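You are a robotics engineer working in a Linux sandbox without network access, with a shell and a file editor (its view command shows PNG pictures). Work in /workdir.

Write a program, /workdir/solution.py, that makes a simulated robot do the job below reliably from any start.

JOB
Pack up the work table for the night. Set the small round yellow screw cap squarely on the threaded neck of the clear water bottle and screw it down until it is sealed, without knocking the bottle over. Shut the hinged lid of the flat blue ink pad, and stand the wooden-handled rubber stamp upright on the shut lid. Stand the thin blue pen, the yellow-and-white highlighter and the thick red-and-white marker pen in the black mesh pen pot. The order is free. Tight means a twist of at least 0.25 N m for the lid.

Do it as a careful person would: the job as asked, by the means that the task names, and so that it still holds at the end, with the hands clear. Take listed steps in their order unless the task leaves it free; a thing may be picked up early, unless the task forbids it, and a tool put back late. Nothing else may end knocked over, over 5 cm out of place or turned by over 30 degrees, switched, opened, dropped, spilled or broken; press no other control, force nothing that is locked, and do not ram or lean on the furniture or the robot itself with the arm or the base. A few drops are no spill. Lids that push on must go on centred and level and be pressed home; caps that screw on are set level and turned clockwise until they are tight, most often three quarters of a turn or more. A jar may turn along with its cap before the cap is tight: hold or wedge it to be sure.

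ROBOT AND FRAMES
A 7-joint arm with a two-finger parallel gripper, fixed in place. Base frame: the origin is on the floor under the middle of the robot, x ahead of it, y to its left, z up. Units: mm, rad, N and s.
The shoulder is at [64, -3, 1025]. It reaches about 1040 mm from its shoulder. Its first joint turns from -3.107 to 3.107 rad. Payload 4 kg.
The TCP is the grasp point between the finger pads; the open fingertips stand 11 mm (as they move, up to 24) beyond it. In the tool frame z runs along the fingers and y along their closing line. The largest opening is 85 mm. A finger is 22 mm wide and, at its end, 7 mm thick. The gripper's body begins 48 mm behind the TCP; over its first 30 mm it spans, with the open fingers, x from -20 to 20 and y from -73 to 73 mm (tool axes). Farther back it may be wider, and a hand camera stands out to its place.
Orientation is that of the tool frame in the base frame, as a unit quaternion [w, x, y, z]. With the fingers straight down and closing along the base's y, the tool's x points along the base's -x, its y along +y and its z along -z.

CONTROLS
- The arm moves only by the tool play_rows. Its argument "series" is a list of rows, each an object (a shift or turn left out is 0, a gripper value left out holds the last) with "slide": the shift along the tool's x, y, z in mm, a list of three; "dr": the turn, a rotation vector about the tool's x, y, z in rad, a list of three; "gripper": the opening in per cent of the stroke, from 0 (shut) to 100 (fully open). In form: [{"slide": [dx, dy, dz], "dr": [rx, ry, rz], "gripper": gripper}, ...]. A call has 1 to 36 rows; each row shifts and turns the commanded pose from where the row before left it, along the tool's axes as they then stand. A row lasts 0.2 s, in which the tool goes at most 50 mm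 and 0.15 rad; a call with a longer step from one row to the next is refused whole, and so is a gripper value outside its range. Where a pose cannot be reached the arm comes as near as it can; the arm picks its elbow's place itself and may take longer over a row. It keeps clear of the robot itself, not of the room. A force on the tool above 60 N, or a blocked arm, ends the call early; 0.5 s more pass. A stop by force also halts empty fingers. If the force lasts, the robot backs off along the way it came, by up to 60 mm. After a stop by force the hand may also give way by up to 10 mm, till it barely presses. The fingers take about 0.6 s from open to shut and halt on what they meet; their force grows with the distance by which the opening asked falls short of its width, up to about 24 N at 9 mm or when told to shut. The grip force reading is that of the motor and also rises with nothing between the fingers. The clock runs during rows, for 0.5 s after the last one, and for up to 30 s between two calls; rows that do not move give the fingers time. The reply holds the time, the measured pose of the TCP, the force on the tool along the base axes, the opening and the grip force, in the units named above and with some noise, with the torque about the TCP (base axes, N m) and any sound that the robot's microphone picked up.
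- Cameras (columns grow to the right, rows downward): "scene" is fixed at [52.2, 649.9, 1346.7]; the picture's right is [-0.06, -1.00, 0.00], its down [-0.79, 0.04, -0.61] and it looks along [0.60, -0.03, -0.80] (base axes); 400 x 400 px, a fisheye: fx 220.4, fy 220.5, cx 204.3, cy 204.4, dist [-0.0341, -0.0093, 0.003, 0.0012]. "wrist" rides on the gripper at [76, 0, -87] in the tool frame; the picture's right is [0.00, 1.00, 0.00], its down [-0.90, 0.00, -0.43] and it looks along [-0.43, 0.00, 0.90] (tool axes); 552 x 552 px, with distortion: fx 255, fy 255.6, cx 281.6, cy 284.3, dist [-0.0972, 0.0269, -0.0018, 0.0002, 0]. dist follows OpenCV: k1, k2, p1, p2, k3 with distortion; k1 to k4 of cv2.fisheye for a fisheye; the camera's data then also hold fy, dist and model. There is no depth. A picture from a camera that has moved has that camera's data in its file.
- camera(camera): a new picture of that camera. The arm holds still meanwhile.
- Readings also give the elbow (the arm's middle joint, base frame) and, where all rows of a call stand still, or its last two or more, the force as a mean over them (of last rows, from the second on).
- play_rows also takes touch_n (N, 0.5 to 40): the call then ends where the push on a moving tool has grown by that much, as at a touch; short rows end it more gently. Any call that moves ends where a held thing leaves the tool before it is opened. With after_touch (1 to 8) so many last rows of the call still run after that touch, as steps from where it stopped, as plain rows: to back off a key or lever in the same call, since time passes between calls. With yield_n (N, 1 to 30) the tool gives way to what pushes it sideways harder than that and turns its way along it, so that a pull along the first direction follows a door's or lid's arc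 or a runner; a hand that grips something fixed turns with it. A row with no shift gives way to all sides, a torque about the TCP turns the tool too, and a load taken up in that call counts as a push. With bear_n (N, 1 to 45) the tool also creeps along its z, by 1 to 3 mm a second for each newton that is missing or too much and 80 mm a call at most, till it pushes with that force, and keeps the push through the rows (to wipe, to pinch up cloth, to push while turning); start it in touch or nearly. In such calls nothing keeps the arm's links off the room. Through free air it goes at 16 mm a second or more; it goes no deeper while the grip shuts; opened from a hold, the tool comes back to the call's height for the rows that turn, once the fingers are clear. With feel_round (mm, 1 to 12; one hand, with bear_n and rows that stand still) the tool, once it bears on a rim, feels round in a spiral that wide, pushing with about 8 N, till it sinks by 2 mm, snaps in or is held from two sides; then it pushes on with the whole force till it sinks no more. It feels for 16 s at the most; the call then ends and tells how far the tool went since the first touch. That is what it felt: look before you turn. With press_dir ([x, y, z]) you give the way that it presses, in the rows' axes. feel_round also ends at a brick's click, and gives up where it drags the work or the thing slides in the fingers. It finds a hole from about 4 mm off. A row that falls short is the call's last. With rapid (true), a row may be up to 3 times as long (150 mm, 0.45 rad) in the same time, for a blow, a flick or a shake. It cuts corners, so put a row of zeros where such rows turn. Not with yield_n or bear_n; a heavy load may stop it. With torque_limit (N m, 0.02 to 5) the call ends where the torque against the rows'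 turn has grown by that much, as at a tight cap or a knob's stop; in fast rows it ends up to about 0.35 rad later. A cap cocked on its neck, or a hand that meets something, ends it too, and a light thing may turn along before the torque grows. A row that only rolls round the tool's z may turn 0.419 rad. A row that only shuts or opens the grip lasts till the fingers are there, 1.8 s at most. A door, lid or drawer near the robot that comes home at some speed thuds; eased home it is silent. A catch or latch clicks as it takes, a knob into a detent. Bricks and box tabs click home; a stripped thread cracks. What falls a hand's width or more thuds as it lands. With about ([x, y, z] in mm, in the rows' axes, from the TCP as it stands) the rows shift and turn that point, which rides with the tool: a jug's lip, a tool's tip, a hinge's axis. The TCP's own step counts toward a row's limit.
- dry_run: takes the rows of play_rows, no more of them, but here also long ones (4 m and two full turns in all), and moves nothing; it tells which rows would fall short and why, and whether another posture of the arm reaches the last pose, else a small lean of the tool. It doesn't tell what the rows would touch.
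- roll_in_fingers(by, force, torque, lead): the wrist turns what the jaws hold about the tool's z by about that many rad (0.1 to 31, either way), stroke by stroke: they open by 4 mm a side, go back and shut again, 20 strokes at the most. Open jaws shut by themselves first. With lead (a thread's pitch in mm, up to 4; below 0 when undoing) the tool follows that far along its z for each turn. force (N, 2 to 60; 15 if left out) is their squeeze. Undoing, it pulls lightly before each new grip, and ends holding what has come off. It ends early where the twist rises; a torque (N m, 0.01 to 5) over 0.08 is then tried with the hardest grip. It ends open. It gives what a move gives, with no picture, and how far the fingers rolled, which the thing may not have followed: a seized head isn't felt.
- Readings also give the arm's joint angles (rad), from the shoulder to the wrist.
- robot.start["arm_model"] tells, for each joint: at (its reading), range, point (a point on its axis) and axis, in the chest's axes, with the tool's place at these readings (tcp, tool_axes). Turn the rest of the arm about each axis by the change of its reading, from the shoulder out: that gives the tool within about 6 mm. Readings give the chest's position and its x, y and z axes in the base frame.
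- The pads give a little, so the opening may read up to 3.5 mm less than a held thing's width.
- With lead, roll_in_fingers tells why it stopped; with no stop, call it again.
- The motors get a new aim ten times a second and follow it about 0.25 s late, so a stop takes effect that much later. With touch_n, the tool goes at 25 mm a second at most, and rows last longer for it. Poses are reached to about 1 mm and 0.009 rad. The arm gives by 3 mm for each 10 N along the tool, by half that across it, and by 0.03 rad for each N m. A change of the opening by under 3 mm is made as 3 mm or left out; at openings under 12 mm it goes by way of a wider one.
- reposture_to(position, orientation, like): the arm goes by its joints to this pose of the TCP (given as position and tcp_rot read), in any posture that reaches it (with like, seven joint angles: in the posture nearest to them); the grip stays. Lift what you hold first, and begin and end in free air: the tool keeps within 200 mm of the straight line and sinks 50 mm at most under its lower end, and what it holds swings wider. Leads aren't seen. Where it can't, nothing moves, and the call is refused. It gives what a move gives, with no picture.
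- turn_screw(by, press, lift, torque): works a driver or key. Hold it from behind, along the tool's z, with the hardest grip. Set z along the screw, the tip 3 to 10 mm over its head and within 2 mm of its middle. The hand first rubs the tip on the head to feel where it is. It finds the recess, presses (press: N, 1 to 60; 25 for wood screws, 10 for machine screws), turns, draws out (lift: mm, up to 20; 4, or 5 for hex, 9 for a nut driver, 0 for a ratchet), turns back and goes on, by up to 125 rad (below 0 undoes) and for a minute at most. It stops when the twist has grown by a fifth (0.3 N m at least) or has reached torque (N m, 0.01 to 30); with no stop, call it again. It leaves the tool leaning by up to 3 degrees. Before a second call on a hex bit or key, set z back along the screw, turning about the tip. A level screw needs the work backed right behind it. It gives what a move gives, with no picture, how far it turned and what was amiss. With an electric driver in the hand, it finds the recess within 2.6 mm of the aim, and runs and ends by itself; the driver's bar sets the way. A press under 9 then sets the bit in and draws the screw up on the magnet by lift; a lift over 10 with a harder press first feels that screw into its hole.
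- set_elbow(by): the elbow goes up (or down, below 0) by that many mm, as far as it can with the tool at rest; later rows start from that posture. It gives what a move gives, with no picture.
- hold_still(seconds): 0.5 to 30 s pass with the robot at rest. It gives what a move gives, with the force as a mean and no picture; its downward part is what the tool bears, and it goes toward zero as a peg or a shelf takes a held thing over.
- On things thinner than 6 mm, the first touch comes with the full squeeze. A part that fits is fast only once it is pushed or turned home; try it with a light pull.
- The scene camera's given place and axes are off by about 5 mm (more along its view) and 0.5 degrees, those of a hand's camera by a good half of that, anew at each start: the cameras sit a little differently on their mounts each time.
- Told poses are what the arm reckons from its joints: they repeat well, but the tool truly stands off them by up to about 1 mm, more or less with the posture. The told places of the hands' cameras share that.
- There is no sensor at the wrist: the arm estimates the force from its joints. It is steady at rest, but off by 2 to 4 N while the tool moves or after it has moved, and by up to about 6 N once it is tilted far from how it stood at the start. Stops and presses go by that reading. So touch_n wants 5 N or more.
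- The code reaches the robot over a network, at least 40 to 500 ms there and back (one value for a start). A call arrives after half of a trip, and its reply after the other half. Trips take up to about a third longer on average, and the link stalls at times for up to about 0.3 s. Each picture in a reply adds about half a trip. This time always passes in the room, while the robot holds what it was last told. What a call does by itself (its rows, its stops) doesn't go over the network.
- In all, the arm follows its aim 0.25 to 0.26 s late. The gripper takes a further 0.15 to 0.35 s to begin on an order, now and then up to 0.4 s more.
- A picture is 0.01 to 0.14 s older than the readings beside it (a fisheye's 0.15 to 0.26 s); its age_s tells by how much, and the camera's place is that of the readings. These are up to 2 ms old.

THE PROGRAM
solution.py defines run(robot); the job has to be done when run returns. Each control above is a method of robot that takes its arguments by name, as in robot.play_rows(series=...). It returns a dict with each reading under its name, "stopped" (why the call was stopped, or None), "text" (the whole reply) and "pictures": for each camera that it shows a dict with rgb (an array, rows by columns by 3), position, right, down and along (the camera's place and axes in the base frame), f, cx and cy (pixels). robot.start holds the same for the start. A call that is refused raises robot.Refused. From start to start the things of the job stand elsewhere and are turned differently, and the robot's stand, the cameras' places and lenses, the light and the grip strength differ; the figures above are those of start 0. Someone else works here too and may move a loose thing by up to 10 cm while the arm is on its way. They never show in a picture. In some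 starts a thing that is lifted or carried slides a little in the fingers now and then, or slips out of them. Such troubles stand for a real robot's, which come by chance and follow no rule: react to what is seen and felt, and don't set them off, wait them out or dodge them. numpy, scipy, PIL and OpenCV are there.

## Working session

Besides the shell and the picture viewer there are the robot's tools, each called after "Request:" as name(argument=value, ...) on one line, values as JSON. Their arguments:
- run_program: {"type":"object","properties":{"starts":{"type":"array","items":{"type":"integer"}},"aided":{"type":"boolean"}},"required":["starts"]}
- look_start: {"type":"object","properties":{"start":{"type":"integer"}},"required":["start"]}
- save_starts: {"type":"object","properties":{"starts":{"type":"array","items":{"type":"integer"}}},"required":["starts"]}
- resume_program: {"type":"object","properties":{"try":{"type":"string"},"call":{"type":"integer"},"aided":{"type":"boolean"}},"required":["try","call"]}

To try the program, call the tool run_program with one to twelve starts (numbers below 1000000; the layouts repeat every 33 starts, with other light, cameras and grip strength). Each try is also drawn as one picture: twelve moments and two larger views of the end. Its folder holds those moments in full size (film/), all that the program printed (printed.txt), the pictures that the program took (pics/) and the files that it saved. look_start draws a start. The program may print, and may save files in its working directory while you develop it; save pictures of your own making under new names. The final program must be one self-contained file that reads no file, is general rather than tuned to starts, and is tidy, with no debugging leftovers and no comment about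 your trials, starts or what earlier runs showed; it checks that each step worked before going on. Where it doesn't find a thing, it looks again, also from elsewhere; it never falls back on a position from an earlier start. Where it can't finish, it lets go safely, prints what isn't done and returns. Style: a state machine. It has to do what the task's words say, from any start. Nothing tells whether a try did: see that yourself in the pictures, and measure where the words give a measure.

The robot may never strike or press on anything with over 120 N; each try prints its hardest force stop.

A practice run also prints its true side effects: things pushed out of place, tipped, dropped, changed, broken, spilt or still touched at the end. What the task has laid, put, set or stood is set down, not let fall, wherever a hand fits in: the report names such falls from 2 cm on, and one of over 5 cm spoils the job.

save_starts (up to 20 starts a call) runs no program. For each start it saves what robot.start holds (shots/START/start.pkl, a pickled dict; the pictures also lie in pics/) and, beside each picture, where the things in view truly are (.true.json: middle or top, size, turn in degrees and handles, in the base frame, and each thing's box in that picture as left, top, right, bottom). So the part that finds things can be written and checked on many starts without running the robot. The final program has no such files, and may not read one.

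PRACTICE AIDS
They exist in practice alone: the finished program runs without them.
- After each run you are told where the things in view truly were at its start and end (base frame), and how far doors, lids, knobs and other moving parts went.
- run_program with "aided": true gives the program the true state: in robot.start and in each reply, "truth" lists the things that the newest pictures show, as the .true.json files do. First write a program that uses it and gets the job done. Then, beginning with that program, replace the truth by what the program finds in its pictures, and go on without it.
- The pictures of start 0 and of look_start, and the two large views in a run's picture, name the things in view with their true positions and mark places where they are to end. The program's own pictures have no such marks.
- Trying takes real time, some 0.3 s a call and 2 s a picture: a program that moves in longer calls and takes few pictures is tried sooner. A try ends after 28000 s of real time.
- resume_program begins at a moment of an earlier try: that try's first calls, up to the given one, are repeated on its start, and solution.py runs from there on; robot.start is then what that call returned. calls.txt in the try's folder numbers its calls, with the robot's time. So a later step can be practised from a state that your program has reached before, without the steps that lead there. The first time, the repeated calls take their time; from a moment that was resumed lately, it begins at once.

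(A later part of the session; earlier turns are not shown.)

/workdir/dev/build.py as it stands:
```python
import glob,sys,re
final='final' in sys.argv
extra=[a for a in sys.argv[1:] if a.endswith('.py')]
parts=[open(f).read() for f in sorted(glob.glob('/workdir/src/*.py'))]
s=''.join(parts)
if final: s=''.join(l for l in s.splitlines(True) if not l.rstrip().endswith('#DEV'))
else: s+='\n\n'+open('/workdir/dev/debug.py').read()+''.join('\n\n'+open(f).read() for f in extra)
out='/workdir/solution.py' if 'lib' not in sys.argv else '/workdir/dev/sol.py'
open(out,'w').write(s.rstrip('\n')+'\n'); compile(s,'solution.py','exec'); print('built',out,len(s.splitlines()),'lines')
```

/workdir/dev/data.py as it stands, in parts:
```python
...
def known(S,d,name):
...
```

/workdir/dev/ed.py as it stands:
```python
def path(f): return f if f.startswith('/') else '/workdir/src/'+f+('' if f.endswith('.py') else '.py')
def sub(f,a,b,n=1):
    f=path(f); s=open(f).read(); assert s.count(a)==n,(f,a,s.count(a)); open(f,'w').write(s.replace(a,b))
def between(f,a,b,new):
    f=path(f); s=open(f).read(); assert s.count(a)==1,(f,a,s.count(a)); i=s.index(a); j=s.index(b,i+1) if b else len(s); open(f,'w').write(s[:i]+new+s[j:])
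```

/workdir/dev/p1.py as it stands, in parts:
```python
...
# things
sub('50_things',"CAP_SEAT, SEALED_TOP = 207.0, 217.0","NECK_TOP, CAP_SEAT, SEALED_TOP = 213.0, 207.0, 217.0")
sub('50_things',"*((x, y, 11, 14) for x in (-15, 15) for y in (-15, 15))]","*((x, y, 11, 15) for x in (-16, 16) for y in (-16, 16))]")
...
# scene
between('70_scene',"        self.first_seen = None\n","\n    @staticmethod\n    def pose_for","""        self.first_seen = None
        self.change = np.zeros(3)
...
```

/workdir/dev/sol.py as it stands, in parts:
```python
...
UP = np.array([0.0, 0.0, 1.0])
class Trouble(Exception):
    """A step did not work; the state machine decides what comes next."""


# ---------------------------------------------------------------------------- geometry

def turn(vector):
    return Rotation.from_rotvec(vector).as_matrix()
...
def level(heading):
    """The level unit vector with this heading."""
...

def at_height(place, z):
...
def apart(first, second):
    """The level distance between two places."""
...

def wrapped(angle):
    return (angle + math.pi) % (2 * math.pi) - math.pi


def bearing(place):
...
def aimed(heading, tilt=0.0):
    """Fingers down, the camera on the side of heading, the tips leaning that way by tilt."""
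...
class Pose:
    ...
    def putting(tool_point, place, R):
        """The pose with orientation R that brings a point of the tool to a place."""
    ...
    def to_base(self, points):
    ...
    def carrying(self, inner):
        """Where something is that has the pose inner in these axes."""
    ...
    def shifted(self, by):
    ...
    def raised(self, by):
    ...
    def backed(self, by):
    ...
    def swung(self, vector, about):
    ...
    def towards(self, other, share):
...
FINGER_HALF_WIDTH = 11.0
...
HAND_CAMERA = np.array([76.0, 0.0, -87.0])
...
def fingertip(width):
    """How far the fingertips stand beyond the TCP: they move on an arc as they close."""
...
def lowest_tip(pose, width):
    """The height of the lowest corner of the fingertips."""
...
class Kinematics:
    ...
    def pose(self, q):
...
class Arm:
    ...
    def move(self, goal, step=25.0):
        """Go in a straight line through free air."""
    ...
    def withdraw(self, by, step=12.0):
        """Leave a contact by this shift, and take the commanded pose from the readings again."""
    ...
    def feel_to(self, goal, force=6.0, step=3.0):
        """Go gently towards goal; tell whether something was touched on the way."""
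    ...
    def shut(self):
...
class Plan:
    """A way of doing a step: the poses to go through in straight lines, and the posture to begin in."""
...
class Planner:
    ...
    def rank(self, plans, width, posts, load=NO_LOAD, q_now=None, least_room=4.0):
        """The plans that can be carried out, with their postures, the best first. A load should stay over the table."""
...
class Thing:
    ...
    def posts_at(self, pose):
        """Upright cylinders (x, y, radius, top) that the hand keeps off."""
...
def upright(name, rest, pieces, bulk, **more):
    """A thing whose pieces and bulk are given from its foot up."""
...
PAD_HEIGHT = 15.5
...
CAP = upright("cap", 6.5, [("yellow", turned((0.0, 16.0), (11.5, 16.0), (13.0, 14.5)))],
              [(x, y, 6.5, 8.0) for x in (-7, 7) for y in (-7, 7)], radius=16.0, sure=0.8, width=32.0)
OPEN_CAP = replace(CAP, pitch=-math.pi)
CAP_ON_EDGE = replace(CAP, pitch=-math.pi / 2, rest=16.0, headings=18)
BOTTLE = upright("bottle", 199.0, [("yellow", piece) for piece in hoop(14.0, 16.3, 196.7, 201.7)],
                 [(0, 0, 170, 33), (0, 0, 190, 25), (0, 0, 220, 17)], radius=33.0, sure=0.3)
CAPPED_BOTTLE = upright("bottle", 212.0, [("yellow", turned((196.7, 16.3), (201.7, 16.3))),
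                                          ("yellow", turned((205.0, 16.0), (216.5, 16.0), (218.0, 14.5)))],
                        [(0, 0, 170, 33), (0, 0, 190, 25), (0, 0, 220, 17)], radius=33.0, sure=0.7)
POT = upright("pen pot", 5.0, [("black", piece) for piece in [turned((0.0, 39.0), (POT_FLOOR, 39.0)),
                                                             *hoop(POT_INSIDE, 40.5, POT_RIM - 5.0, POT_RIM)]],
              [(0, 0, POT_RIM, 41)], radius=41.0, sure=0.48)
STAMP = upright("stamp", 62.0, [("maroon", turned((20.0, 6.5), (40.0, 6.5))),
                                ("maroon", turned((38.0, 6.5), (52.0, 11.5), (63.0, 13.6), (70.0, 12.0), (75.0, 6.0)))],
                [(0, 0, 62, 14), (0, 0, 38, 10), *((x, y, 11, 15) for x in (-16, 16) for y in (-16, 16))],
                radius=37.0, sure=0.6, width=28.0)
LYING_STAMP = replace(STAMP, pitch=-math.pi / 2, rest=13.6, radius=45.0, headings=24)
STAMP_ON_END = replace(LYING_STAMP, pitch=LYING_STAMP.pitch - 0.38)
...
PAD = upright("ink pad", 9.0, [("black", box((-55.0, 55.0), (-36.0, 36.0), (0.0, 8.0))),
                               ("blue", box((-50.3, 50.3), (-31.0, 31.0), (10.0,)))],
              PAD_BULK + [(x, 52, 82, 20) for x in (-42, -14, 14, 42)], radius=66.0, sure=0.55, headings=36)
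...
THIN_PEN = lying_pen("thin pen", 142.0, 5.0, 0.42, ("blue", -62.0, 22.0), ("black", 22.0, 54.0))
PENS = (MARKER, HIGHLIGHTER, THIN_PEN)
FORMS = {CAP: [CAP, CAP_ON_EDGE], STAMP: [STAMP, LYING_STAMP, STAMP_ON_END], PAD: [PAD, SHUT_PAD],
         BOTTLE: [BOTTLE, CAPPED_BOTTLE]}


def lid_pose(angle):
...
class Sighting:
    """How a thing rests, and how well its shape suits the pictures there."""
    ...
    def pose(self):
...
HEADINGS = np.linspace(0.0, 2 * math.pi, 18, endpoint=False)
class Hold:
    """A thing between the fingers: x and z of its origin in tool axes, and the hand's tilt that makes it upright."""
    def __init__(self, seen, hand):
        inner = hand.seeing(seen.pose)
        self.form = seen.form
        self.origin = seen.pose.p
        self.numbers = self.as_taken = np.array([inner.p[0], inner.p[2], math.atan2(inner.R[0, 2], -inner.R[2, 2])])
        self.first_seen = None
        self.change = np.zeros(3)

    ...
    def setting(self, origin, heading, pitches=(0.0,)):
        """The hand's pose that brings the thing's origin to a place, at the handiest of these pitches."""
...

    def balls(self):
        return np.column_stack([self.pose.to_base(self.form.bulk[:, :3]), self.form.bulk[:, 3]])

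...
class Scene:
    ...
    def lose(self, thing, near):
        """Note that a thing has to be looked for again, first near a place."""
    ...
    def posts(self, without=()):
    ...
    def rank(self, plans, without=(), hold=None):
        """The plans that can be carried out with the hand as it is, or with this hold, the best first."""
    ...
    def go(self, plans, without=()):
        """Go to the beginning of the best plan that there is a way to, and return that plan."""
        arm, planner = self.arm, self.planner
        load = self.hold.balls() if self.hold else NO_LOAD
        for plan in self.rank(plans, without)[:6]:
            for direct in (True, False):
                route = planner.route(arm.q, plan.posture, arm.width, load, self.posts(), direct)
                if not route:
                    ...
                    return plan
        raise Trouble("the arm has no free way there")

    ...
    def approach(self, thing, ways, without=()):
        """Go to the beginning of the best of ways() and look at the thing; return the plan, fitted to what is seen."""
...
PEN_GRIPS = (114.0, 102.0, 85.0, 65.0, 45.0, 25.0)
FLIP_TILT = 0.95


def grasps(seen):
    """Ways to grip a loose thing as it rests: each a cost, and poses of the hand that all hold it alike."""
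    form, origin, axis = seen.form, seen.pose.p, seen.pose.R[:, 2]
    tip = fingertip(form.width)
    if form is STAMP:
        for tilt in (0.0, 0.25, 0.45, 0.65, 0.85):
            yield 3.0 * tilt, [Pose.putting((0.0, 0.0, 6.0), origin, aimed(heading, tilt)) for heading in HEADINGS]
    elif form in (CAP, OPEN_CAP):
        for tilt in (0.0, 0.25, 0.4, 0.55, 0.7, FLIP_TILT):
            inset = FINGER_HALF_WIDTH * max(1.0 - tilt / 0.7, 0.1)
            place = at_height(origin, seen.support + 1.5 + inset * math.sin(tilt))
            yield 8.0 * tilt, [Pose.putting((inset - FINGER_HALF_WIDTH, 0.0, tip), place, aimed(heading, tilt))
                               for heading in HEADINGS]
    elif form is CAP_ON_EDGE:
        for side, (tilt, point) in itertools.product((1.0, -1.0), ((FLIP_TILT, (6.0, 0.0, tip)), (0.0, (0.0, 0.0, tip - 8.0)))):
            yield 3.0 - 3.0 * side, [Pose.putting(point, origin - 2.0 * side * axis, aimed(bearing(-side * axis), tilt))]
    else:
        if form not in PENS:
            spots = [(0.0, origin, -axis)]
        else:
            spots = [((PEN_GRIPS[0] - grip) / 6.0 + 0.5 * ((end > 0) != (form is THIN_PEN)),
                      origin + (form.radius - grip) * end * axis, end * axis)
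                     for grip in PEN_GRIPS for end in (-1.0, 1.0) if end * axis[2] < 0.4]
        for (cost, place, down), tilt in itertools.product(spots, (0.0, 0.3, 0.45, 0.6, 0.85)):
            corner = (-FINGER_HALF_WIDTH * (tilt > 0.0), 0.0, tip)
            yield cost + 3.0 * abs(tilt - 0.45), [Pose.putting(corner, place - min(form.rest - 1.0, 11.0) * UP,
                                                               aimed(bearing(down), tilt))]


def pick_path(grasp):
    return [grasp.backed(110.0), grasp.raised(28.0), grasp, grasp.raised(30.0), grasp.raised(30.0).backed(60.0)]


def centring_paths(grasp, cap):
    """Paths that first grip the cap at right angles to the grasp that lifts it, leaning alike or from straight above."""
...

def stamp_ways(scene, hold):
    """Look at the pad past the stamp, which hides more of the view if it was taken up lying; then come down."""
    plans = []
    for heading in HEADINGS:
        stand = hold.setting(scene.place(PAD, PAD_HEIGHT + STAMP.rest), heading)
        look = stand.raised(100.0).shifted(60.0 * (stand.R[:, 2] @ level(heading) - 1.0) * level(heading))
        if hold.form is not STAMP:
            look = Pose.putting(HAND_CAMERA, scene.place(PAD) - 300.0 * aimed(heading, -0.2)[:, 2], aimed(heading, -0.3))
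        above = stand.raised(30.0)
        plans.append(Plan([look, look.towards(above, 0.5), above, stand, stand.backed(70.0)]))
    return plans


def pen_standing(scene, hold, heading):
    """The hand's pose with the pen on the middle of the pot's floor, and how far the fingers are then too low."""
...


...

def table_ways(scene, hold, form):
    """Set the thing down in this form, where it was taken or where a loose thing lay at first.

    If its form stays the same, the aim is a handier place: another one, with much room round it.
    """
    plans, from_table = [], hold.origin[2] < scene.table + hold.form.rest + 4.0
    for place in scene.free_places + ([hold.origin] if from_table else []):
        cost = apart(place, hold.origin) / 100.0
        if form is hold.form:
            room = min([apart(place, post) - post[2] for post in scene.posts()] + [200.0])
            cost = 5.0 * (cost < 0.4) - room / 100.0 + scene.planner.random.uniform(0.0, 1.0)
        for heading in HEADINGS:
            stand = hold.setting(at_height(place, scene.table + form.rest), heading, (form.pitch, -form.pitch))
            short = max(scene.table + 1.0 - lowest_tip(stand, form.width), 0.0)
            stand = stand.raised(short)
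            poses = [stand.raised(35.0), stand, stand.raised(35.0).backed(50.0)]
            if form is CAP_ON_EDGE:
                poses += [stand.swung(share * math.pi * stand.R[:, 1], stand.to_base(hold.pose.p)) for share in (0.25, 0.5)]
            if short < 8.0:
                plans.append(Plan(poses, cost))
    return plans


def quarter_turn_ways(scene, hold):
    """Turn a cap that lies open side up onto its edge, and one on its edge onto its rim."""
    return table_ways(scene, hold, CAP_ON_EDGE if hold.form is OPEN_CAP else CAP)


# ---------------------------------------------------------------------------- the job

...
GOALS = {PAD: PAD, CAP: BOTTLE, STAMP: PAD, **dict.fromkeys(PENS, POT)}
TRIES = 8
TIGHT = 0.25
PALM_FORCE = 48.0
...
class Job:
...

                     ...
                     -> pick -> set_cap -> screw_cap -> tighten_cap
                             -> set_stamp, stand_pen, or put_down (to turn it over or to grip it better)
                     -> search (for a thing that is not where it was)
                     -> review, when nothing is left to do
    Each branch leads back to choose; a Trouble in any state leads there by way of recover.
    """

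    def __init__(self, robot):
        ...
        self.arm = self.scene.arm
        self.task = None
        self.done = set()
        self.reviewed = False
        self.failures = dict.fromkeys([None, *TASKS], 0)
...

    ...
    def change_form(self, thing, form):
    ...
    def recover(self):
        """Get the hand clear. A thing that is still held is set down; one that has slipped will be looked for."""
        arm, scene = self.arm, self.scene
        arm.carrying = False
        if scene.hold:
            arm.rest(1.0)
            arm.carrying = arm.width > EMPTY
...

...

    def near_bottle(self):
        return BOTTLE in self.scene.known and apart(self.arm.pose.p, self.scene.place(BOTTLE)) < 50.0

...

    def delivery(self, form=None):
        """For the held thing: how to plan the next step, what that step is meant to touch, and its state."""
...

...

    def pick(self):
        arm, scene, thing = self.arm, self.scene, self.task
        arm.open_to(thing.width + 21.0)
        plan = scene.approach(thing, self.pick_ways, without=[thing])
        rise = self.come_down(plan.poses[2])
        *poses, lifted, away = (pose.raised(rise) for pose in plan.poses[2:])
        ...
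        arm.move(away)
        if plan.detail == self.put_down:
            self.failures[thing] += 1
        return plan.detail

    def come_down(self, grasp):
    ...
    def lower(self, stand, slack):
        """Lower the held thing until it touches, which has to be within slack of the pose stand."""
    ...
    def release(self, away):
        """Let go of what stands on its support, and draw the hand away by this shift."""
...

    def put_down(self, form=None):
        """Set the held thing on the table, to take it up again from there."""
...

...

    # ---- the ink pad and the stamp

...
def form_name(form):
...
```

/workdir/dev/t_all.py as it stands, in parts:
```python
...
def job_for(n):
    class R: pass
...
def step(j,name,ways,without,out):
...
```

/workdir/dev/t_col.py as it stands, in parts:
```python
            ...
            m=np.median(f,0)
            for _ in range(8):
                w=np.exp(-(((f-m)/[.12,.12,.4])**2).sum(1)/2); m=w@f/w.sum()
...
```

```bash
cd /workdir && cat > dev/p2.py <<'E'
import sys; sys.path.insert(0,'dev')
from ed import *
between('80_job',"    else:\n        if form not in PENS:","def pick_path(",'''    elif form in PENS:
        for grip, end, tilt in itertools.product(PEN_GRIPS, (-1.0, 1.0), (0.0, 0.3, 0.45, 0.6, 0.85)):
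            if end * axis[2] < 0.4:
                cost = (PEN_GRIPS[0] - grip) / 6.0 + 0.5 * ((end > 0) != (form is THIN_PEN)) + 3.0 * abs(tilt - 0.45)
                place = origin + (form.radius - grip) * end * axis - (form.rest - 1.0) * UP
                yield cost, [Pose.putting((-FINGER_HALF_WIDTH * (tilt > 0.0), 0.0, tip), place,
                                          aimed(bearing(end * axis), tilt))]
    else:
        for side, tilt in ((1.0, 0.0), (1.0, -0.25), (1.0, -0.45), (1.0, -0.65),
                           (-1.0, 0.0), (-1.0, 0.6), (-1.0, 0.85), (-1.0, 1.0)):
            depth = (form.rest - 1.5 - FINGER_HALF_WIDTH * abs(math.sin(tilt))) / math.cos(tilt)
            yield 2.0 * abs(tilt), [Pose.putting((0.0, 0.0, tip - depth), origin, aimed(bearing(side * axis), tilt))]


''')
between('80_job',"def stamp_ways(","def pen_standing(",'''def stamp_ways(scene, hold):
    """Look at the pad past the stamp, then come down on its middle."""
    plans, tilt = [], np.clip(hold.numbers[2], -0.3, 0.3)
    for heading in HEADINGS:
        stand = hold.setting(scene.place(PAD, PAD_HEIGHT + STAMP.rest), heading)
        look = Pose.putting(HAND_CAMERA, scene.place(PAD) - 290.0 * aimed(heading, tilt + 0.1)[:, 2], aimed(heading, tilt))
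        above = stand.raised(30.0)
        plans.append(Plan([look, look.towards(above, 0.5), above, stand, stand.backed(70.0)]))
    return plans


''')
between('80_job',"def table_ways(","# ---------------------------------------------------------------------------- the job",'''def table_ways(scene, hold, form):
    """Set the thing down in this form, where it was taken or where a loose thing lay at first.

    If its form stays the same, the aim is a handier place: another one, with much room round it.
    """
    plans, from_table = [], hold.origin[2] < scene.table + hold.form.rest + 4.0
    for place in scene.free_places + ([hold.origin] if from_table else []):
        cost = apart(place, hold.origin) / 100.0
        if form is hold.form:
            room = min([apart(place, post) - post[2] for post in scene.posts()] + [200.0])
            cost = 20.0 + 5.0 * (cost < 0.4) - room / 100.0 + scene.planner.random.uniform(0.0, 1.0)
        for heading in HEADINGS:
            stand = hold.setting(at_height(place, scene.table + form.rest), heading, (form.pitch, -form.pitch))
            short = max(scene.table + 1.0 - lowest_tip(stand, form.width), 0.0)
            stand = stand.raised(short)
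            poses = [stand.raised(35.0), stand, stand.raised(35.0).backed(50.0)]
            if form is CAP_ON_EDGE:
                poses += [stand.swung(share * math.pi * stand.R[:, 1], stand.to_base(hold.pose.p)) for share in (0.25, 0.5)]
            if short < 8.0:
                plans.append(Plan(poses, cost, form))
    return plans


def righting_ways(scene, hold):
    """Set a thing that has fallen over down a quarter turn nearer to upright."""
    return table_ways(scene, hold, RIGHTED[hold.form]) if hold.form in RIGHTED else []


''')
sub('50_things',"""BOTTLE: [BOTTLE, CAPPED_BOTTLE]}
""","""BOTTLE: [BOTTLE, CAPPED_BOTTLE]}
RIGHTED = {OPEN_CAP: CAP_ON_EDGE, CAP_ON_EDGE: CAP, LYING_STAMP: STAMP, STAMP_ON_END: STAMP}
""")
between('80_job',"    def delivery(self","    def pick(self):",'''    def deliveries(self, form):
        """For a thing held in this form: how to plan the next step, what that is meant to touch, and its state."""
        righting = (righting_ways, [], self.put_down)
        if self.task is CAP:
            return [(cap_ways, [BOTTLE], self.set_cap)] if form is CAP else [righting]
        return [(stamp_ways, [PAD], self.set_stamp), righting] if self.task is STAMP else [(pen_ways, [POT], self.stand_pen)]

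    def pick_ways(self):
        """Grasps that suit the next step as well. Failing those, any grasp, to move the thing to a better place."""
        scene, seen = self.scene, self.scene.known[self.task]
        plans, best = [], np.inf
        for cost, poses in sorted(grasps(seen), key=lambda group: group[0]):
            if best < cost + 2.0:
                break
            if not scene.rank([Plan(pick_path(grasp)) for grasp in poses], [self.task]):
                continue
            plans += [Plan(pick_path(grasp), cost + 30.0, self.put_down) for grasp in poses]
            hold = Hold(seen, poses[0])
            for choice, (ways, touched, state) in enumerate(self.deliveries(seen.form)):
                onward = scene.rank(ways(scene, hold), [self.task, *touched], hold)
                if onward:
                    paths = [path for grasp in poses for path in centring_paths(grasp, seen.pose.p)] \\
                        if seen.form is CAP else map(pick_path, poses)
                    direct = [Plan(path, cost + onward[0].cost + 4.0 * choice, state) for path in paths]
                    best = min([best] + [plan.cost for plan in scene.rank(direct, [self.task])[:1]])
                    plans += direct
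        return plans

''')
sub('80_job',"""        if plan.detail == self.put_down:
            self.failures[thing] += 1
        return plan.detail
""","""        self.retry = plan.detail
        return plan.detail
""")
between('80_job',"    def put_down(self","    # ---- the ink pad and the stamp",'''    def put_down(self):
        """Set the held thing on the table, nearer to upright if that can be done, to take it up again from there."""
        arm, scene, hold = self.arm, self.scene, self.scene.hold
        plan = scene.go(righting_ways(scene, hold) + table_ways(scene, hold, hold.form))
        self.lower(plan.poses[1], 20.0)
        x, y, _ = arm.pose.to_base(hold.pose.p)
        heading = bearing(arm.pose.R @ -hold.pose.R[:, 2]) if plan.detail.headings > 1 else 0.0
        self.release(40.0 * UP)
        scene.known[self.task] = Sighting(plan.detail, x, y, scene.table, heading)
        self.failures[self.task] += plan.detail is hold.form
        return self.choose

''')
between('80_job',"        if scene.hold:\n            return self.delivery()[2]","    def near_bottle(",'''        if not scene.hold:
            return self.choose
        retry, self.retry = self.retry, self.put_down
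        return retry if GOALS[self.task] in scene.known else self.put_down

''')
sub('80_job',"        self.task = None\n        self.done = set()","        self.task = None\n        self.retry = None\n        self.done = set()")
sub('80_job','''"""Get the hand clear. A thing that is still held is set down; one that has slipped will be looked for."""''','''"""Get the hand clear. What is still held gets one more try and is then put down; what has slipped is lost."""''')
sub('70_scene',"        self.origin = seen.pose.p\n","        self.origin = seen.pose.p\n")
E
python3 dev/p2.py && python3 dev/build.py lib && cat > dev/t_stamp.py <<'E'
import sys; sys.path.insert(0,'dev')
from t_all import *
rng=np.random.default_rng(1)
kind=sys.argv[1]
for n in map(int,sys.argv[2:]):
  res=[]
  for form in {'stamp':(S.LYING_STAMP,S.STAMP_ON_END),'cap':(S.CAP,S.OPEN_CAP,S.CAP_ON_EDGE),'pen':S.PENS}[kind]:
    j=job_for(n); sc=j.scene; out=[]; j.change_form(S.PAD,S.SHUT_PAD); sc.planner.front=min(k.x for k in sc.known.values())+20
    j.task=thing={'stamp':S.STAMP,'cap':S.CAP,'pen':form}[kind]
    if thing not in sc.known: continue
    a,b=sc.place(thing),sc.place(S.GOALS[thing]); sc.known.pop(thing)
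    if kind!='stamp': sc.known[S.STAMP]=S.Sighting(S.STAMP,*sc.place(S.PAD)[:2],795.5); sc.in_pot=np.zeros((1,2))+15
    if kind=='cap':
        for p in S.PENS: sc.known.pop(p,None)
    for _ in range(100):
        p=a+rng.uniform(0,1)*(b-a)+rng.normal(0,50,3); seen=S.Sighting(form,p[0],p[1],780.,rng.uniform(0,6.28) if form.headings>1 else 0)
        if min(S.apart(o,q)-q[2]-o[2] for q in sc.posts() for o in form.posts_at(seen.pose))>3: break
    sc.known[thing]=seen; near=min((S.apart(o,q)-q[2]-o[2],t.name[:6]) for t in (S.BOTTLE,S.POT,S.PAD) for q in sc.known[t].form.posts_at(sc.known[t].pose) for o in form.posts_at(seen.pose))
    for i in range(6):
        sc.arm.width=thing.width+21
        plan=step(j,'pick',j.pick_ways,[thing],out)
        if not plan: res.append('PICKFAIL(%.0f %s)'%near); break
        hold=sc.hold=S.Hold(sc.known.pop(thing),plan.poses[-3]); sc.arm.width=thing.width
        if plan.detail!=j.put_down:
            ways,touched,_=j.deliveries(hold.form)[0]
            p2=step(j,'set',lambda:ways(sc,hold),touched,out); res.append('ok(%.2f)'%hold.numbers[2] if p2 else 'SETFAIL'); break
        p2=step(j,'down',lambda:S.righting_ways(sc,hold)+S.table_ways(sc,hold,hold.form),[],out)
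        if not p2: res.append('DOWNFAIL'); break
        x,y,_=p2.poses[1].to_base(hold.pose.p); res.append('same' if p2.detail is hold.form else 'turn')
        sc.known[thing]=S.Sighting(p2.detail,x,y,780.,S.bearing(p2.poses[1].R@-hold.pose.R[:,2]) if p2.detail.headings>1 else 0); sc.hold=None
    res.append('|')
  print(n,' '.join(res),flush=True)
E
cat > dev/par.sh <<'E'
#!/bin/bash
python3 "$@" $(seq 0 2 32) > /tmp/a.txt & python3 "$@" $(seq 1 2 32) > /tmp/b.txt; wait; cat /tmp/a.txt /tmp/b.txt | sort -n
E
chmod +x dev/par.sh; dev/par.sh dev/t_stamp.py stamp | paste - - | column -t -s$'\t'
```

```text
built /workdir/dev/sol.py 1953 linesbash: column: command not found
```

```bash
cd /workdir && cat /tmp/a.txt /tmp/b.txt | sort -n | paste - - -; dev/par.sh dev/t_stamp.py cap | sed 's/ok([^)]*)/ok/g' | paste - - 
```

```text
0 ok(-0.97) | PICKFAIL(3 bottle) |	1 ok(1.32) | ok(1.30) |	2 ok(1.32) | ok(-0.95) |
3 PICKFAIL(8 ink pa) | PICKFAIL(44 bottle) |	4 same same same same same same | ok(-1.10) |	5 PICKFAIL(7 ink pa) | same ok(1.50) |
6 same ok(1.32) | same same same same same same |	7 ok(1.32) | same same same same same same |	8 PICKFAIL(30 pen po) | PICKFAIL(85 pen po) |
9 PICKFAIL(76 pen po) | PICKFAIL(100 pen po) |	10 ok(1.32) | ok(1.30) |	11 ok(1.32) | ok(1.50) |
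12 ok(1.32) | ok(1.30) |	13 PICKFAIL(18 ink pa) | PICKFAIL(18 ink pa) |	14 ok(1.32) | ok(1.30) |
15 ok(1.32) | ok(1.30) |	16 PICKFAIL(12 bottle) | ok(-1.10) |	17 ok(1.12) | PICKFAIL(143 ink pa) |
18 same same same same same same | ok(-0.95) |	19 ok(1.12) | PICKFAIL(15 ink pa) |	20 ok(1.32) | ok(1.50) |
21 PICKFAIL(32 ink pa) | same same same same same same |	22 ok(1.12) | same same same same same same |	23 same ok(1.32) | same same same same same same |
24 ok(-0.97) | ok(1.30) |	25 ok(1.12) | ok(1.30) |	26 ok(1.12) | same ok(1.30) |
27 ok(-0.97) | PICKFAIL(4 ink pa) |	28 ok(1.32) | ok(1.30) |	29 ok(1.32) | same same same same same same |
30 ok(1.12) | ok(-1.10) |	31 ok(-0.97) | same ok(1.30) |	32 ok(1.32) | ok(1.30) |
0 ok | turn turn ok | DOWNFAIL |	1 ok | turn turn ok | DOWNFAIL |
2 ok | turn turn ok | PICKFAIL(34 bottle) |	3 ok | same turn DOWNFAIL | DOWNFAIL |
4 ok | turn turn ok | turn ok |	5 ok | turn turn ok | turn ok |
6 ok | PICKFAIL(12 bottle) | DOWNFAIL |	7 PICKFAIL(9 ink pa) | turn turn ok | DOWNFAIL |
8 ok | PICKFAIL(21 bottle) | PICKFAIL(17 pen po) |	9 same ok | turn turn ok | DOWNFAIL |
10 ok | turn turn ok | DOWNFAIL |	11 same ok | turn turn ok | PICKFAIL(28 bottle) |
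12 ok | PICKFAIL(39 bottle) | DOWNFAIL |	13 ok | turn turn ok | turn ok |
14 ok | turn turn ok | turn ok |	15 same ok | turn DOWNFAIL | DOWNFAIL |
16 same ok | turn turn ok | PICKFAIL(34 bottle) |	17 ok | turn DOWNFAIL | DOWNFAIL |
18 ok | turn turn ok | DOWNFAIL |	19 ok | same turn turn ok | DOWNFAIL |
20 ok | turn turn ok | DOWNFAIL |	21 same ok | same turn turn ok | PICKFAIL(6 ink pa) |
22 ok | turn turn ok | DOWNFAIL |	23 same ok | turn turn ok | PICKFAIL(25 pen po) |
24 ok | turn turn ok | PICKFAIL(6 bottle) |	25 ok | turn turn ok | DOWNFAIL |
26 ok | turn turn ok | DOWNFAIL |	27 same ok | turn turn ok | DOWNFAIL |
28 ok | turn turn ok | DOWNFAIL |	29 same ok | turn turn ok | DOWNFAIL |
30 ok | turn turn ok | turn ok |	31 ok | turn turn ok | turn ok |
32 same ok | PICKFAIL(5 bottle) | PICKFAIL(43 bottle) |	
```

```bash
cd /workdir && python3 - <<'E'
import sys; sys.path.insert(0,'dev')
from ed import *
sub('/workdir/dev/t_stamp.py',"""if not plan: res.append('PICKFAIL(%.0f %s)'%near); break""","""if not plan:
            res.append('PICKFAIL(%.0f %s)'%near)
            if 'WHY' in os.environ:
                P=[S.Plan(S.pick_path(g)) for c,gs in S.grasps(sc.known[thing]) for g in gs]
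                free=sc.planner.rank(P,sc.arm.width,[]); anyr=sc.planner.rank(P,sc.arm.width,sc.posts([thing]),least_room=-99)
                k=sc.known[thing]; b=sc.place(S.BOTTLE)
                print(n,S.form_name(form),near,'at %.0f,%.0f h%.1f'%(k.x,k.y,S.wrapped(k.heading-S.bearing(k.pose.p))),'bottle',(b-k.pose.p)[:2].round(),'free',len(free),'room',max([p.room for p in anyr]+[-99]).__round__(0),file=sys.stderr)
            break""")
sub('/workdir/dev/t_stamp.py',"from t_all import *","from t_all import *\nimport os")
E
WHY=1 dev/par.sh dev/t_stamp.py cap 2>&1 >/dev/null | sed 's/np.float64//; s/\([0-9]\)\.[0-9]\{5,\}/\1/'; WHY=1 dev/par.sh dev/t_stamp.py stamp 2>&1 >/dev/null | sed 's/np.float64//; s/\([0-9]\)\.[0-9]\{5,\}/\1/'
```

```text
2 CAP_ON_EDGE ((33), 'bottle') at 649,112 h-2.6 bottle [-74. -21.] free 7 room -11.0
6 OPEN_CAP ((12), 'bottle') at 521,222 h-0.4 bottle [-60.  -3.] free 216 room -0.0
7 CAP ((9), 'ink pa') at 528,148 h-0.3 bottle [ 56. -53.] free 217 room 1.0
8 OPEN_CAP ((21), 'bottle') at 620,56 h-0.1 bottle [ -9. -69.] free 212 room 1.0
8 CAP_ON_EDGE ((17), 'pen po') at 590,123 h-0.7 bottle [  21. -136.] free 8 room -7.0
12 OPEN_CAP ((38), 'bottle') at 871,195 h-0.2 bottle [-87.   6.] free 39 room -24.0
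11 CAP_ON_EDGE ((28), 'bottle') at 443,203 h-2.6 bottle [-74.  11.] free 5 room -14.0
16 CAP_ON_EDGE ((34), 'bottle') at 469,278 h-2.0 bottle [82. -9.] free 9 room -3.0
24 CAP_ON_EDGE ((5), 'bottle') at 475,70 h-2.6 bottle [49.  8.] free 5 room -39.0
21 CAP_ON_EDGE ((5), 'ink pa') at 511,392 h-3.1 bottle [ -66. -212.] free 5 room -16.0
23 CAP_ON_EDGE ((25), 'pen po') at 509,196 h-0.6 bottle [ 115. -131.] free 5 room -23.0
32 OPEN_CAP ((5), 'bottle') at 516,130 h-0.2 bottle [-53. -14.] free 213 room -11.0
32 CAP_ON_EDGE ((42), 'bottle') at 515,189 h2.8 bottle [-52. -73.] free 5 room -0.0
0 STAMP_ON_END ((3), 'bottle') at 531,338 h-0.4 bottle [-38.  33.] free 14 room -41.0
3 LYING_STAMP ((8), 'ink pa') at 498,275 h-0.7 bottle [  94. -239.] free 19 room -10.0
3 STAMP_ON_END ((43), 'bottle') at 669,161 h-2.7 bottle [ -77. -125.] free 5 room -7.0
5 LYING_STAMP ((7), 'ink pa') at 434,477 h-2.0 bottle [ 128. -257.] free 9 room -11.0
9 LYING_STAMP ((76), 'pen po') at 794,117 h2.7 bottle [-394.  -84.] free 0 room -99
9 STAMP_ON_END ((99), 'pen po') at 698,294 h2.4 bottle [-298. -261.] free 0 room -99
13 LYING_STAMP ((17), 'ink pa') at 371,404 h2.4 bottle [  -9. -364.] free 14 room 0.0
13 STAMP_ON_END ((17), 'ink pa') at 390,398 h-1.8 bottle [ -28. -358.] free 20 room -2.0
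8 LYING_STAMP ((30), 'pen po') at 740,163 h-1.3 bottle [-129. -176.] free 20 room -17.0
8 STAMP_ON_END ((85), 'pen po') at 832,101 h-2.7 bottle [-221. -114.] free 0 room -99
17 STAMP_ON_END ((143), 'ink pa') at 652,480 h-1.9 bottle [ -33. -356.] free 0 room -99
19 STAMP_ON_END ((15), 'ink pa') at 455,371 h0.5 bottle [  82. -118.] free 12 room -1.0
21 LYING_STAMP ((31), 'ink pa') at 595,267 h-1.7 bottle [-150.  -87.] free 18 room -7.0
16 LYING_STAMP ((11), 'bottle') at 507,308 h2.3 bottle [ 44. -39.] free 12 room -32.0
27 STAMP_ON_END ((4), 'ink pa') at 398,448 h-0.7 bottle [ 52. -83.] free 20 room -10.0
```

```bash
cd /workdir && cat > dev/p3.py <<'E'
import sys; sys.path.insert(0,'dev')
from ed import *
sub('00_head','''decides what comes next."""
''','''decides what comes next."""


class NoWay(Trouble):
    """The arm cannot carry out any of the plans for a step."""
''')
sub('70_scene','raise Trouble("the arm has no free way there")','raise NoWay("the arm has no free way there")')
between('80_job',"def grasps(seen):","def pick_path(",'''def grasps(seen):
    """Ways to grip a loose thing as it rests: each a cost, and poses of the hand that all hold it alike."""
    form, origin, axis = seen.form, seen.pose.p, seen.pose.R[:, 2]
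    tip = fingertip(form.width)
    if form is STAMP:
        for tilt in (0.0, 0.25, 0.45, 0.65, 0.85, -0.4):
            yield 3.0 * abs(tilt), [Pose.putting((0.0, 0.0, 6.0), origin, aimed(heading, tilt)) for heading in HEADINGS]
    elif form in (CAP, OPEN_CAP):
        for tilt in (0.0, 0.25, 0.4, 0.55, 0.7, FLIP_TILT, -0.3, -0.55):
            inset = FINGER_HALF_WIDTH * max(1.0 - abs(tilt) / 0.7, 0.1)
            point = ((inset - FINGER_HALF_WIDTH) * np.sign(tilt), 0.0, tip)
            place = at_height(origin, seen.support + 1.5 + inset * math.sin(abs(tilt)))
            yield 8.0 * abs(tilt) + 4.0 * (tilt < 0.0), [Pose.putting(point, place, aimed(heading, tilt))
                                                         for heading in HEADINGS]
    elif form is CAP_ON_EDGE:
        for side, tilt in itertools.product((1.0, -1.0), (FLIP_TILT, 0.0, 0.45, -0.45)):
            point = (6.0, 0.0, tip) if tilt == FLIP_TILT else (0.0, 0.0, tip - 8.0)
            yield 4.0 - 3.0 * side - tilt, [Pose.putting(point, origin - 2.0 * side * axis,
                                                         aimed(bearing(-side * axis), tilt))]
    elif form in PENS:
        for grip, end, tilt in itertools.product(PEN_GRIPS, (-1.0, 1.0), (0.0, 0.3, 0.45, 0.6, 0.85, -0.4)):
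            if end * axis[2] < 0.4:
                cost = (PEN_GRIPS[0] - grip) / 6.0 + 0.5 * ((end > 0) != (form is THIN_PEN)) + 3.0 * abs(tilt - 0.45)
                place = origin + (form.radius - grip) * end * axis - (form.rest - 1.0) * UP
                yield cost, [Pose.putting((-FINGER_HALF_WIDTH * np.sign(tilt), 0.0, tip), place,
                                          aimed(bearing(end * axis), tilt))]
    else:
        for side, tilt in itertools.product((1.0, -1.0), (-0.65, -0.45, -0.25, 0.0, 0.45, 0.65, 0.85, 1.0)):
            depth = (form.rest - 1.5 - FINGER_HALF_WIDTH * abs(math.sin(tilt))) / math.cos(tilt)
            yield 2.0 * abs(tilt + 0.6 if side > 0 else tilt - 0.85) + (side < 0), [
                Pose.putting((0.0, 0.0, tip - depth), origin, aimed(bearing(side * axis), tilt))]


''')
between('80_job',"def table_ways(","def righting_ways(",'''def table_ways(scene, hold, form):
    """Set the thing down in this form, where it was taken or where a loose thing lay at first.

    If its form stays the same, the aim is a handier place: another one, with much room round it.
    A thing that lies has to end turned so that its best grasp can be reached.
    """
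    plans, from_table = [], hold.origin[2] < scene.table + hold.form.rest + 4.0
    for place in scene.free_places + ([hold.origin] if from_table else []):
        cost = apart(place, hold.origin) / 100.0
        if form is hold.form:
            room = min(gap([(*place[:2], 0.0)], scene.posts()), 200.0)
            cost = 20.0 + 5.0 * (cost < 0.4) - room / 100.0 + scene.planner.random.uniform(0.0, 1.0)
        for heading in HEADINGS:
            stand = hold.setting(at_height(place, scene.table + form.rest), heading, (form.pitch, -form.pitch))
            short = max(scene.table + 1.0 - lowest_tip(stand, form.width), 0.0)
            stand = stand.raised(short)
            if short < 8.0:
                plans.append(Plan([stand.raised(35.0), stand, stand.raised(35.0).backed(50.0)], cost, form))
    if form.headings > 1:
        best = [min(grasps(hold.left_at(plan.poses[1], form, scene.table)), key=lambda group: group[0])[1][0]
                for plan in plans]
        handy = {plan.detail for plan in scene.planner.rank([Plan(pick_path(grasp), detail=i) for i, grasp in enumerate(best)],
                                                            form.width + 21.0, scene.posts(), least_room=10.0)}
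        plans = [replace(plan, cost=plan.cost + 8.0 * (i not in handy)) for i, plan in enumerate(plans)]
    return plans


''')
sub('80_job',"""# ---------------------------------------------------------------------------- the job
""",'''def nudge_ways(scene, thing):
    """Push a thing that cannot be gripped where it lies towards a place with more room, with the shut fingers."""
    seen, others = scene.known[thing], scene.posts([thing])
    own, plans = np.array(seen.form.posts_at(seen.pose)), []
    tip = fingertip(0.0)
    for direction, point in itertools.product(HEADINGS, own[[0, -1]] * 0.5 + own.mean(0) * 0.5):
        ahead = level(direction)
        gaps = [gap(own[:, :3] + distance * ahead, others) for distance in np.linspace(0.0, NUDGE, 8)]
        if min(gaps) < min(gaps[0], 15.0) - 3.0:
            continue
        behind = at_height(point, seen.support + 3.0)
        while gap([(*behind[:2], 17.0)], own) < 0.0:
            behind -= 3.0 * ahead
        end = seen.pose.p + NUDGE * ahead
        cost = (min(apart(end, place) for place in scene.free_places) + 2.0 * max(apart(end, scene.shoulder) - 560.0, 0.0)
                + 3.0 * max(scene.planner.front - end[0], 0.0) - min(gaps[-1], 100.0)) / 25.0
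        for heading, tilt in itertools.product(HEADINGS, (0.0, -0.3, 0.3, -0.55, 0.55, 0.85)):
            start = Pose.putting((-FINGER_HALF_WIDTH * np.sign(tilt), 0.0, tip), behind, aimed(heading, tilt))
            stop = start.shifted(NUDGE * ahead)
            plans.append(Plan([start.backed(110.0), start.raised(45.0), start, start.towards(stop, 0.5), stop, stop.backed(60.0)],
                              cost + 2.0 * abs(tilt) + abs(math.cos(heading - direction))))
    return plans


# ---------------------------------------------------------------------------- the job
''')
sub('80_job',"FLIP_TILT = 0.95\n","FLIP_TILT = 0.95\nNUDGE = 75.0\n")
sub('10_geometry',"def wrapped(",'''def gap(first, second):
    """The least level gap between two sets of circles, each given as x, y, radius."""
    return min((apart(a, b) - a[2] - b[2] for a in first for b in second), default=np.inf)


def wrapped(''')
sub('70_scene',"    def balls(self):\n",'''    def left_at(self, hand, form, support):
        """How the thing rests in this form once the hand has let go of it."""
        pose = hand.carrying(self.pose)
        return Sighting(form, *pose.p[:2], support, bearing(-pose.R[:, 2]) if form.headings > 1 else 0.0)

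    def balls(self):
''')
sub('80_job',"""        x, y, _ = arm.pose.to_base(hold.pose.p)
        heading = bearing(arm.pose.R @ -hold.pose.R[:, 2]) if plan.detail.headings > 1 else 0.0
        self.release(40.0 * UP)
        scene.known[self.task] = Sighting(plan.detail, x, y, scene.table, heading)
""","""        left = hold.left_at(arm.pose, plan.detail, scene.table)
        self.release(40.0 * UP)
        scene.known[self.task] = left
""")
sub('80_job',"    # ---- the ink pad and the stamp\n",'''    def nudge(self):
        """Push the thing to where it can be gripped, and look for it there."""
        arm, scene, thing = self.arm, self.scene, self.task
        arm.shut()
        _, above, start, _, stop, _ = scene.go(nudge_ways(scene, thing), self.touched()).poses
        arm.move(above)
        place = scene.place(thing)
        scene.lose(thing, place)
        if not arm.feel_to(start.raised(-20.0), step=2.0) or arm.pose.p[2] > start.p[2] + 3.0:
            raise Trouble("the fingers do not get down beside it")
        arm.withdraw(3.5 * UP, 2.0)
        arm.feel_to(arm.aim.shifted(stop.p - start.p), force=10.0, step=4.0)
        scene.lose(thing, place + arm.pose.p - start.p)
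        arm.withdraw(0.1 * (start.p - stop.p))
        arm.withdraw(-60.0 * start.R[:, 2])
        self.failures[thing] += 1
        return self.choose

    # ---- the ink pad and the stamp
''')
sub('80_job',"""        plan = scene.approach(thing, self.pick_ways, without=[thing])
""","""        try:
            plan = scene.approach(thing, self.pick_ways, self.touched())
        except NoWay:
            return self.nudge
""")
sub('80_job',"    def pick_ways(self):",'''    def touched(self):
        """What the fingers need not keep off when they go for the thing: itself, and the pad if it lies on that."""
        scene = self.scene
        return [self.task, PAD] if scene.known[self.task].support > scene.table + 10.0 and PAD in self.done else [self.task]

    def pick_ways(self):''')
sub('80_job',"if not scene.rank([Plan(pick_path(grasp)) for grasp in poses], [self.task]):","if not scene.rank([Plan(pick_path(grasp)) for grasp in poses], self.touched()):")
sub('80_job',"for plan in scene.rank(direct, [self.task])[:1]]","for plan in scene.rank(direct, self.touched())[:1]]")
sub('80_job',"""            for choice, (ways, touched, state) in enumerate(self.deliveries(seen.form)):
                onward = scene.rank(ways(scene, hold), [self.task, *touched], hold)
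""","""            for choice, (ways, goal, state) in enumerate(self.deliveries(seen.form)):
                onward = scene.rank(ways(scene, hold), [self.task, *goal], hold)
""")
sub('80_job',"TRIES = 8\n","TRIES = 12\n")
sub('80_job',"""                             -> set_stamp, stand_pen, or put_down (to turn it over or to grip it better)
""","""                             -> set_stamp, stand_pen, or put_down (to turn it over or to grip it better)
                             -> nudge (where it cannot be gripped)
""")
E
python3 dev/p3.py && python3 dev/build.py lib && python3 - <<'E'
import sys; sys.path.insert(0,'/workdir/dev')
from ed import *
between('/workdir/dev/t_stamp.py',"        if not plan:\n","        hold=sc.hold","""        if not plan:
            sc.arm.width=0.; plan=step(j,'nudge',lambda:S.nudge_ways(sc,thing),[thing],out)
            if not plan: res.append('NUDGEFAIL(%.0f %s)'%near); break
            d=(plan.poses[4].p-plan.poses[2].p)*.85; k=sc.known[thing]; sc.known[thing]=replace(k,x=k.x+d[0],y=k.y+d[1]); res.append('nudge'); continue
""")
sub('/workdir/dev/t_stamp.py',"sc.known[thing]=S.Sighting(p2.detail,x,y,780.,S.bearing(p2.poses[1].R@-hold.pose.R[:,2]) if p2.detail.headings>1 else 0)","sc.known[thing]=hold.left_at(p2.poses[1],p2.detail,780.)")
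sub('/workdir/dev/t_stamp.py',"range(6)","range(8)")
E
time (for k in cap stamp; do dev/par.sh dev/t_stamp.py $k | sed 's/ok([^)]*)/ok/g' | paste - - - ; done)
```

```text
built /workdir/dev/sol.py 2025 lines
0 ok | turn turn ok | same turn ok |	1 ok | turn turn ok | same turn ok |	2 ok | turn turn ok | nudge nudge same turn ok |
3 ok | turn turn ok | same turn ok |	4 ok | turn turn ok | turn ok |	5 ok | turn turn ok | turn ok |
6 ok | turn turn ok | same turn ok |	7 same ok | turn turn ok | same turn ok |	8 ok | NUDGEFAIL(21 bottle) | nudge turn ok |
9 same ok | turn turn ok | same turn ok |	10 ok | turn turn ok | same turn ok |	11 ok | turn turn ok | same turn ok |
12 ok | NUDGEFAIL(39 bottle) | same turn ok |	13 ok | turn DOWNFAIL | turn ok |	14 ok | turn turn ok | turn ok |
15 same ok | turn turn ok | same turn ok |	16 same ok | turn turn ok | same turn ok |	17 ok | turn turn ok | same turn ok |
18 ok | turn turn ok | same turn ok |	19 ok | turn turn ok | same turn ok |	20 ok | turn turn ok | same turn ok |
21 same ok | same turn turn ok | nudge nudge same turn ok |	22 ok | turn turn ok | same turn ok |	23 same ok | turn turn ok | same turn ok |
24 ok | turn turn ok | NUDGEFAIL(6 bottle) |	25 ok | turn turn ok | same turn ok |	26 ok | turn turn ok | same turn ok |
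27 ok | turn turn ok | same turn ok |	28 ok | turn turn ok | same turn ok |	29 same ok | turn turn ok | same turn ok |
30 ok | turn turn ok | turn ok |	31 ok | turn turn ok | turn ok |	32 same ok | same turn turn ok | same turn ok |
0 ok | nudge ok |	1 ok | ok |	2 ok | ok |
3 nudge ok | nudge same ok |	4 same ok | ok |	5 nudge ok | same ok |
6 same ok | same ok |	7 ok | same ok |	8 nudge same same same same same same same | same same same same same same same same |
9 same same same same same same same same | same same same same same same same same |	10 ok | ok |	11 ok | ok |
12 ok | ok |	13 same ok | nudge ok |	14 ok | ok |
15 ok | ok |	16 same same same same same same same same | ok |	17 ok | same ok |
18 same same same same same same same same | ok |	19 ok | nudge same ok |	20 ok | ok |
21 nudge ok | same ok |	22 ok | same ok |	23 same ok | same ok |
24 ok | ok |	25 ok | ok |	26 ok | same ok |
27 ok | nudge nudge same ok |	28 ok | ok |	29 ok | same ok |
30 ok | ok |	31 ok | same ok |	32 ok | ok |
real	2m6.106s
user	3m56.812s
sys	0m0.705s
```

```bash
cd /workdir && cat > dev/t_dbg.py <<'E'
import sys; sys.path.insert(0,'dev')
from t_all import *
for n in (8,9,16,18):
    j=job_for(n); sc=j.scene; j.change_form(S.PAD,S.SHUT_PAD); j.task=S.STAMP; sc.planner.front=min(k.x for k in sc.known.values())+20
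    print(n,{t.name[:5]:k.pose.p[:2].round().tolist() for t,k in sc.known.items()})
    p=sc.place(S.STAMP); sc.known.pop(S.STAMP)
    seen=S.Sighting(S.LYING_STAMP,p[0],p[1],780.,1.)
    for c,(g,) in S.grasps(seen):
        h=S.Hold(seen,g)
        if abs(h.numbers[2])<1.5: print('  %.2f'%h.numbers[2],len(sc.rank(S.stamp_ways(sc,h),[S.PAD],h)),len(sc.rank(S.righting_ways(sc,h),[],h)),end=';')
    print()
    c,(g,)=min(S.grasps(seen),key=lambda x:x[0]); h=S.Hold(seen,g); sc.hold=h
    P=S.table_ways(sc,h,S.LYING_STAMP); R=sc.rank(P); print('  same',len(P),len(R),[(r.poses[1].p[:2].round().tolist(),round(float(r.cost),1)) for r in R[:3]], sorted({round(float(p.cost),0) for p in P}))
E
python3 dev/t_dbg.py
```

```text
8 {'bottl': [611.0, -13.0], 'pen p': [655.0, 154.0], 'stamp': [812.0, 74.0], 'cap': [510.0, 200.0], 'ink p': [539.0, 349.0], 'marke': [441.0, -144.0], 'highl': [541.0, -90.0], 'thin ': [445.0, 82.0]}
  0.92 15 26;  1.12 10 12;  1.32 7 6;  -1.12 9 0;  -0.92 17 12;  -0.72 22 18;  -0.57 26 28;
  same 108 18 [([807.0, 83.0], 26.5), ([807.0, 83.0], 26.7), ([807.0, 83.0], 26.8)] [21.0, 24.0, 25.0, 28.0, 29.0, 32.0, 33.0]
9 {'bottl': [400.0, 33.0], 'pen p': [611.0, 142.0], 'stamp': [842.0, 92.0], 'cap': [510.0, 250.0], 'ink p': [466.0, 566.0], 'marke': [441.0, -94.0], 'highl': [540.0, -40.0], 'thin ': [455.0, 221.0]}
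  0.92 15 28;  1.12 14 32;  1.32 13 22;  -1.12 7 0;  -0.92 8 28;  -0.72 10 32;  -0.57 15 34;
  same 108 34 [([834.0, 86.0], 25.8), ([837.0, 83.0], 25.8), ([834.0, 86.0], 26.1)] [21.0, 24.0, 28.0, 29.0, 32.0]
16 {'bottl': [551.0, 269.0], 'pen p': [616.0, 86.0], 'stamp': [512.0, 356.0], 'cap': [460.0, 250.0], 'ink p': [373.0, 404.0], 'marke': [391.0, -94.0], 'highl': [491.0, -40.0], 'thin ': [453.0, -188.0]}
  0.92 17 26;  1.12 11 20;  1.32 7 10;  -1.12 10 0;  -0.92 15 26;  -0.72 19 24;  -0.57 30 30;
  same 108 12 [([502.0, 356.0], 28.0), ([502.0, 356.0], 28.1), ([503.0, 353.0], 28.2)] [21.0, 25.0, 28.0, 29.0, 33.0]
18 {'bottl': [629.0, 115.0], 'pen p': [799.0, 132.0], 'stamp': [813.0, 253.0], 'cap': [510.0, 200.0], 'ink p': [520.0, 343.0], 'marke': [441.0, -144.0], 'highl': [541.0, -90.0], 'thin ': [478.0, 107.0]}
  0.92 18 16;  1.12 11 18;  1.32 6 18;  -1.12 10 0;  -0.92 15 16;  -0.72 22 26;  -0.57 28 20;
  same 108 16 [([804.0, 256.0], 27.9), ([805.0, 259.0], 28.1), ([804.0, 256.0], 28.1)] [21.0, 25.0, 28.0, 29.0, 33.0]
```

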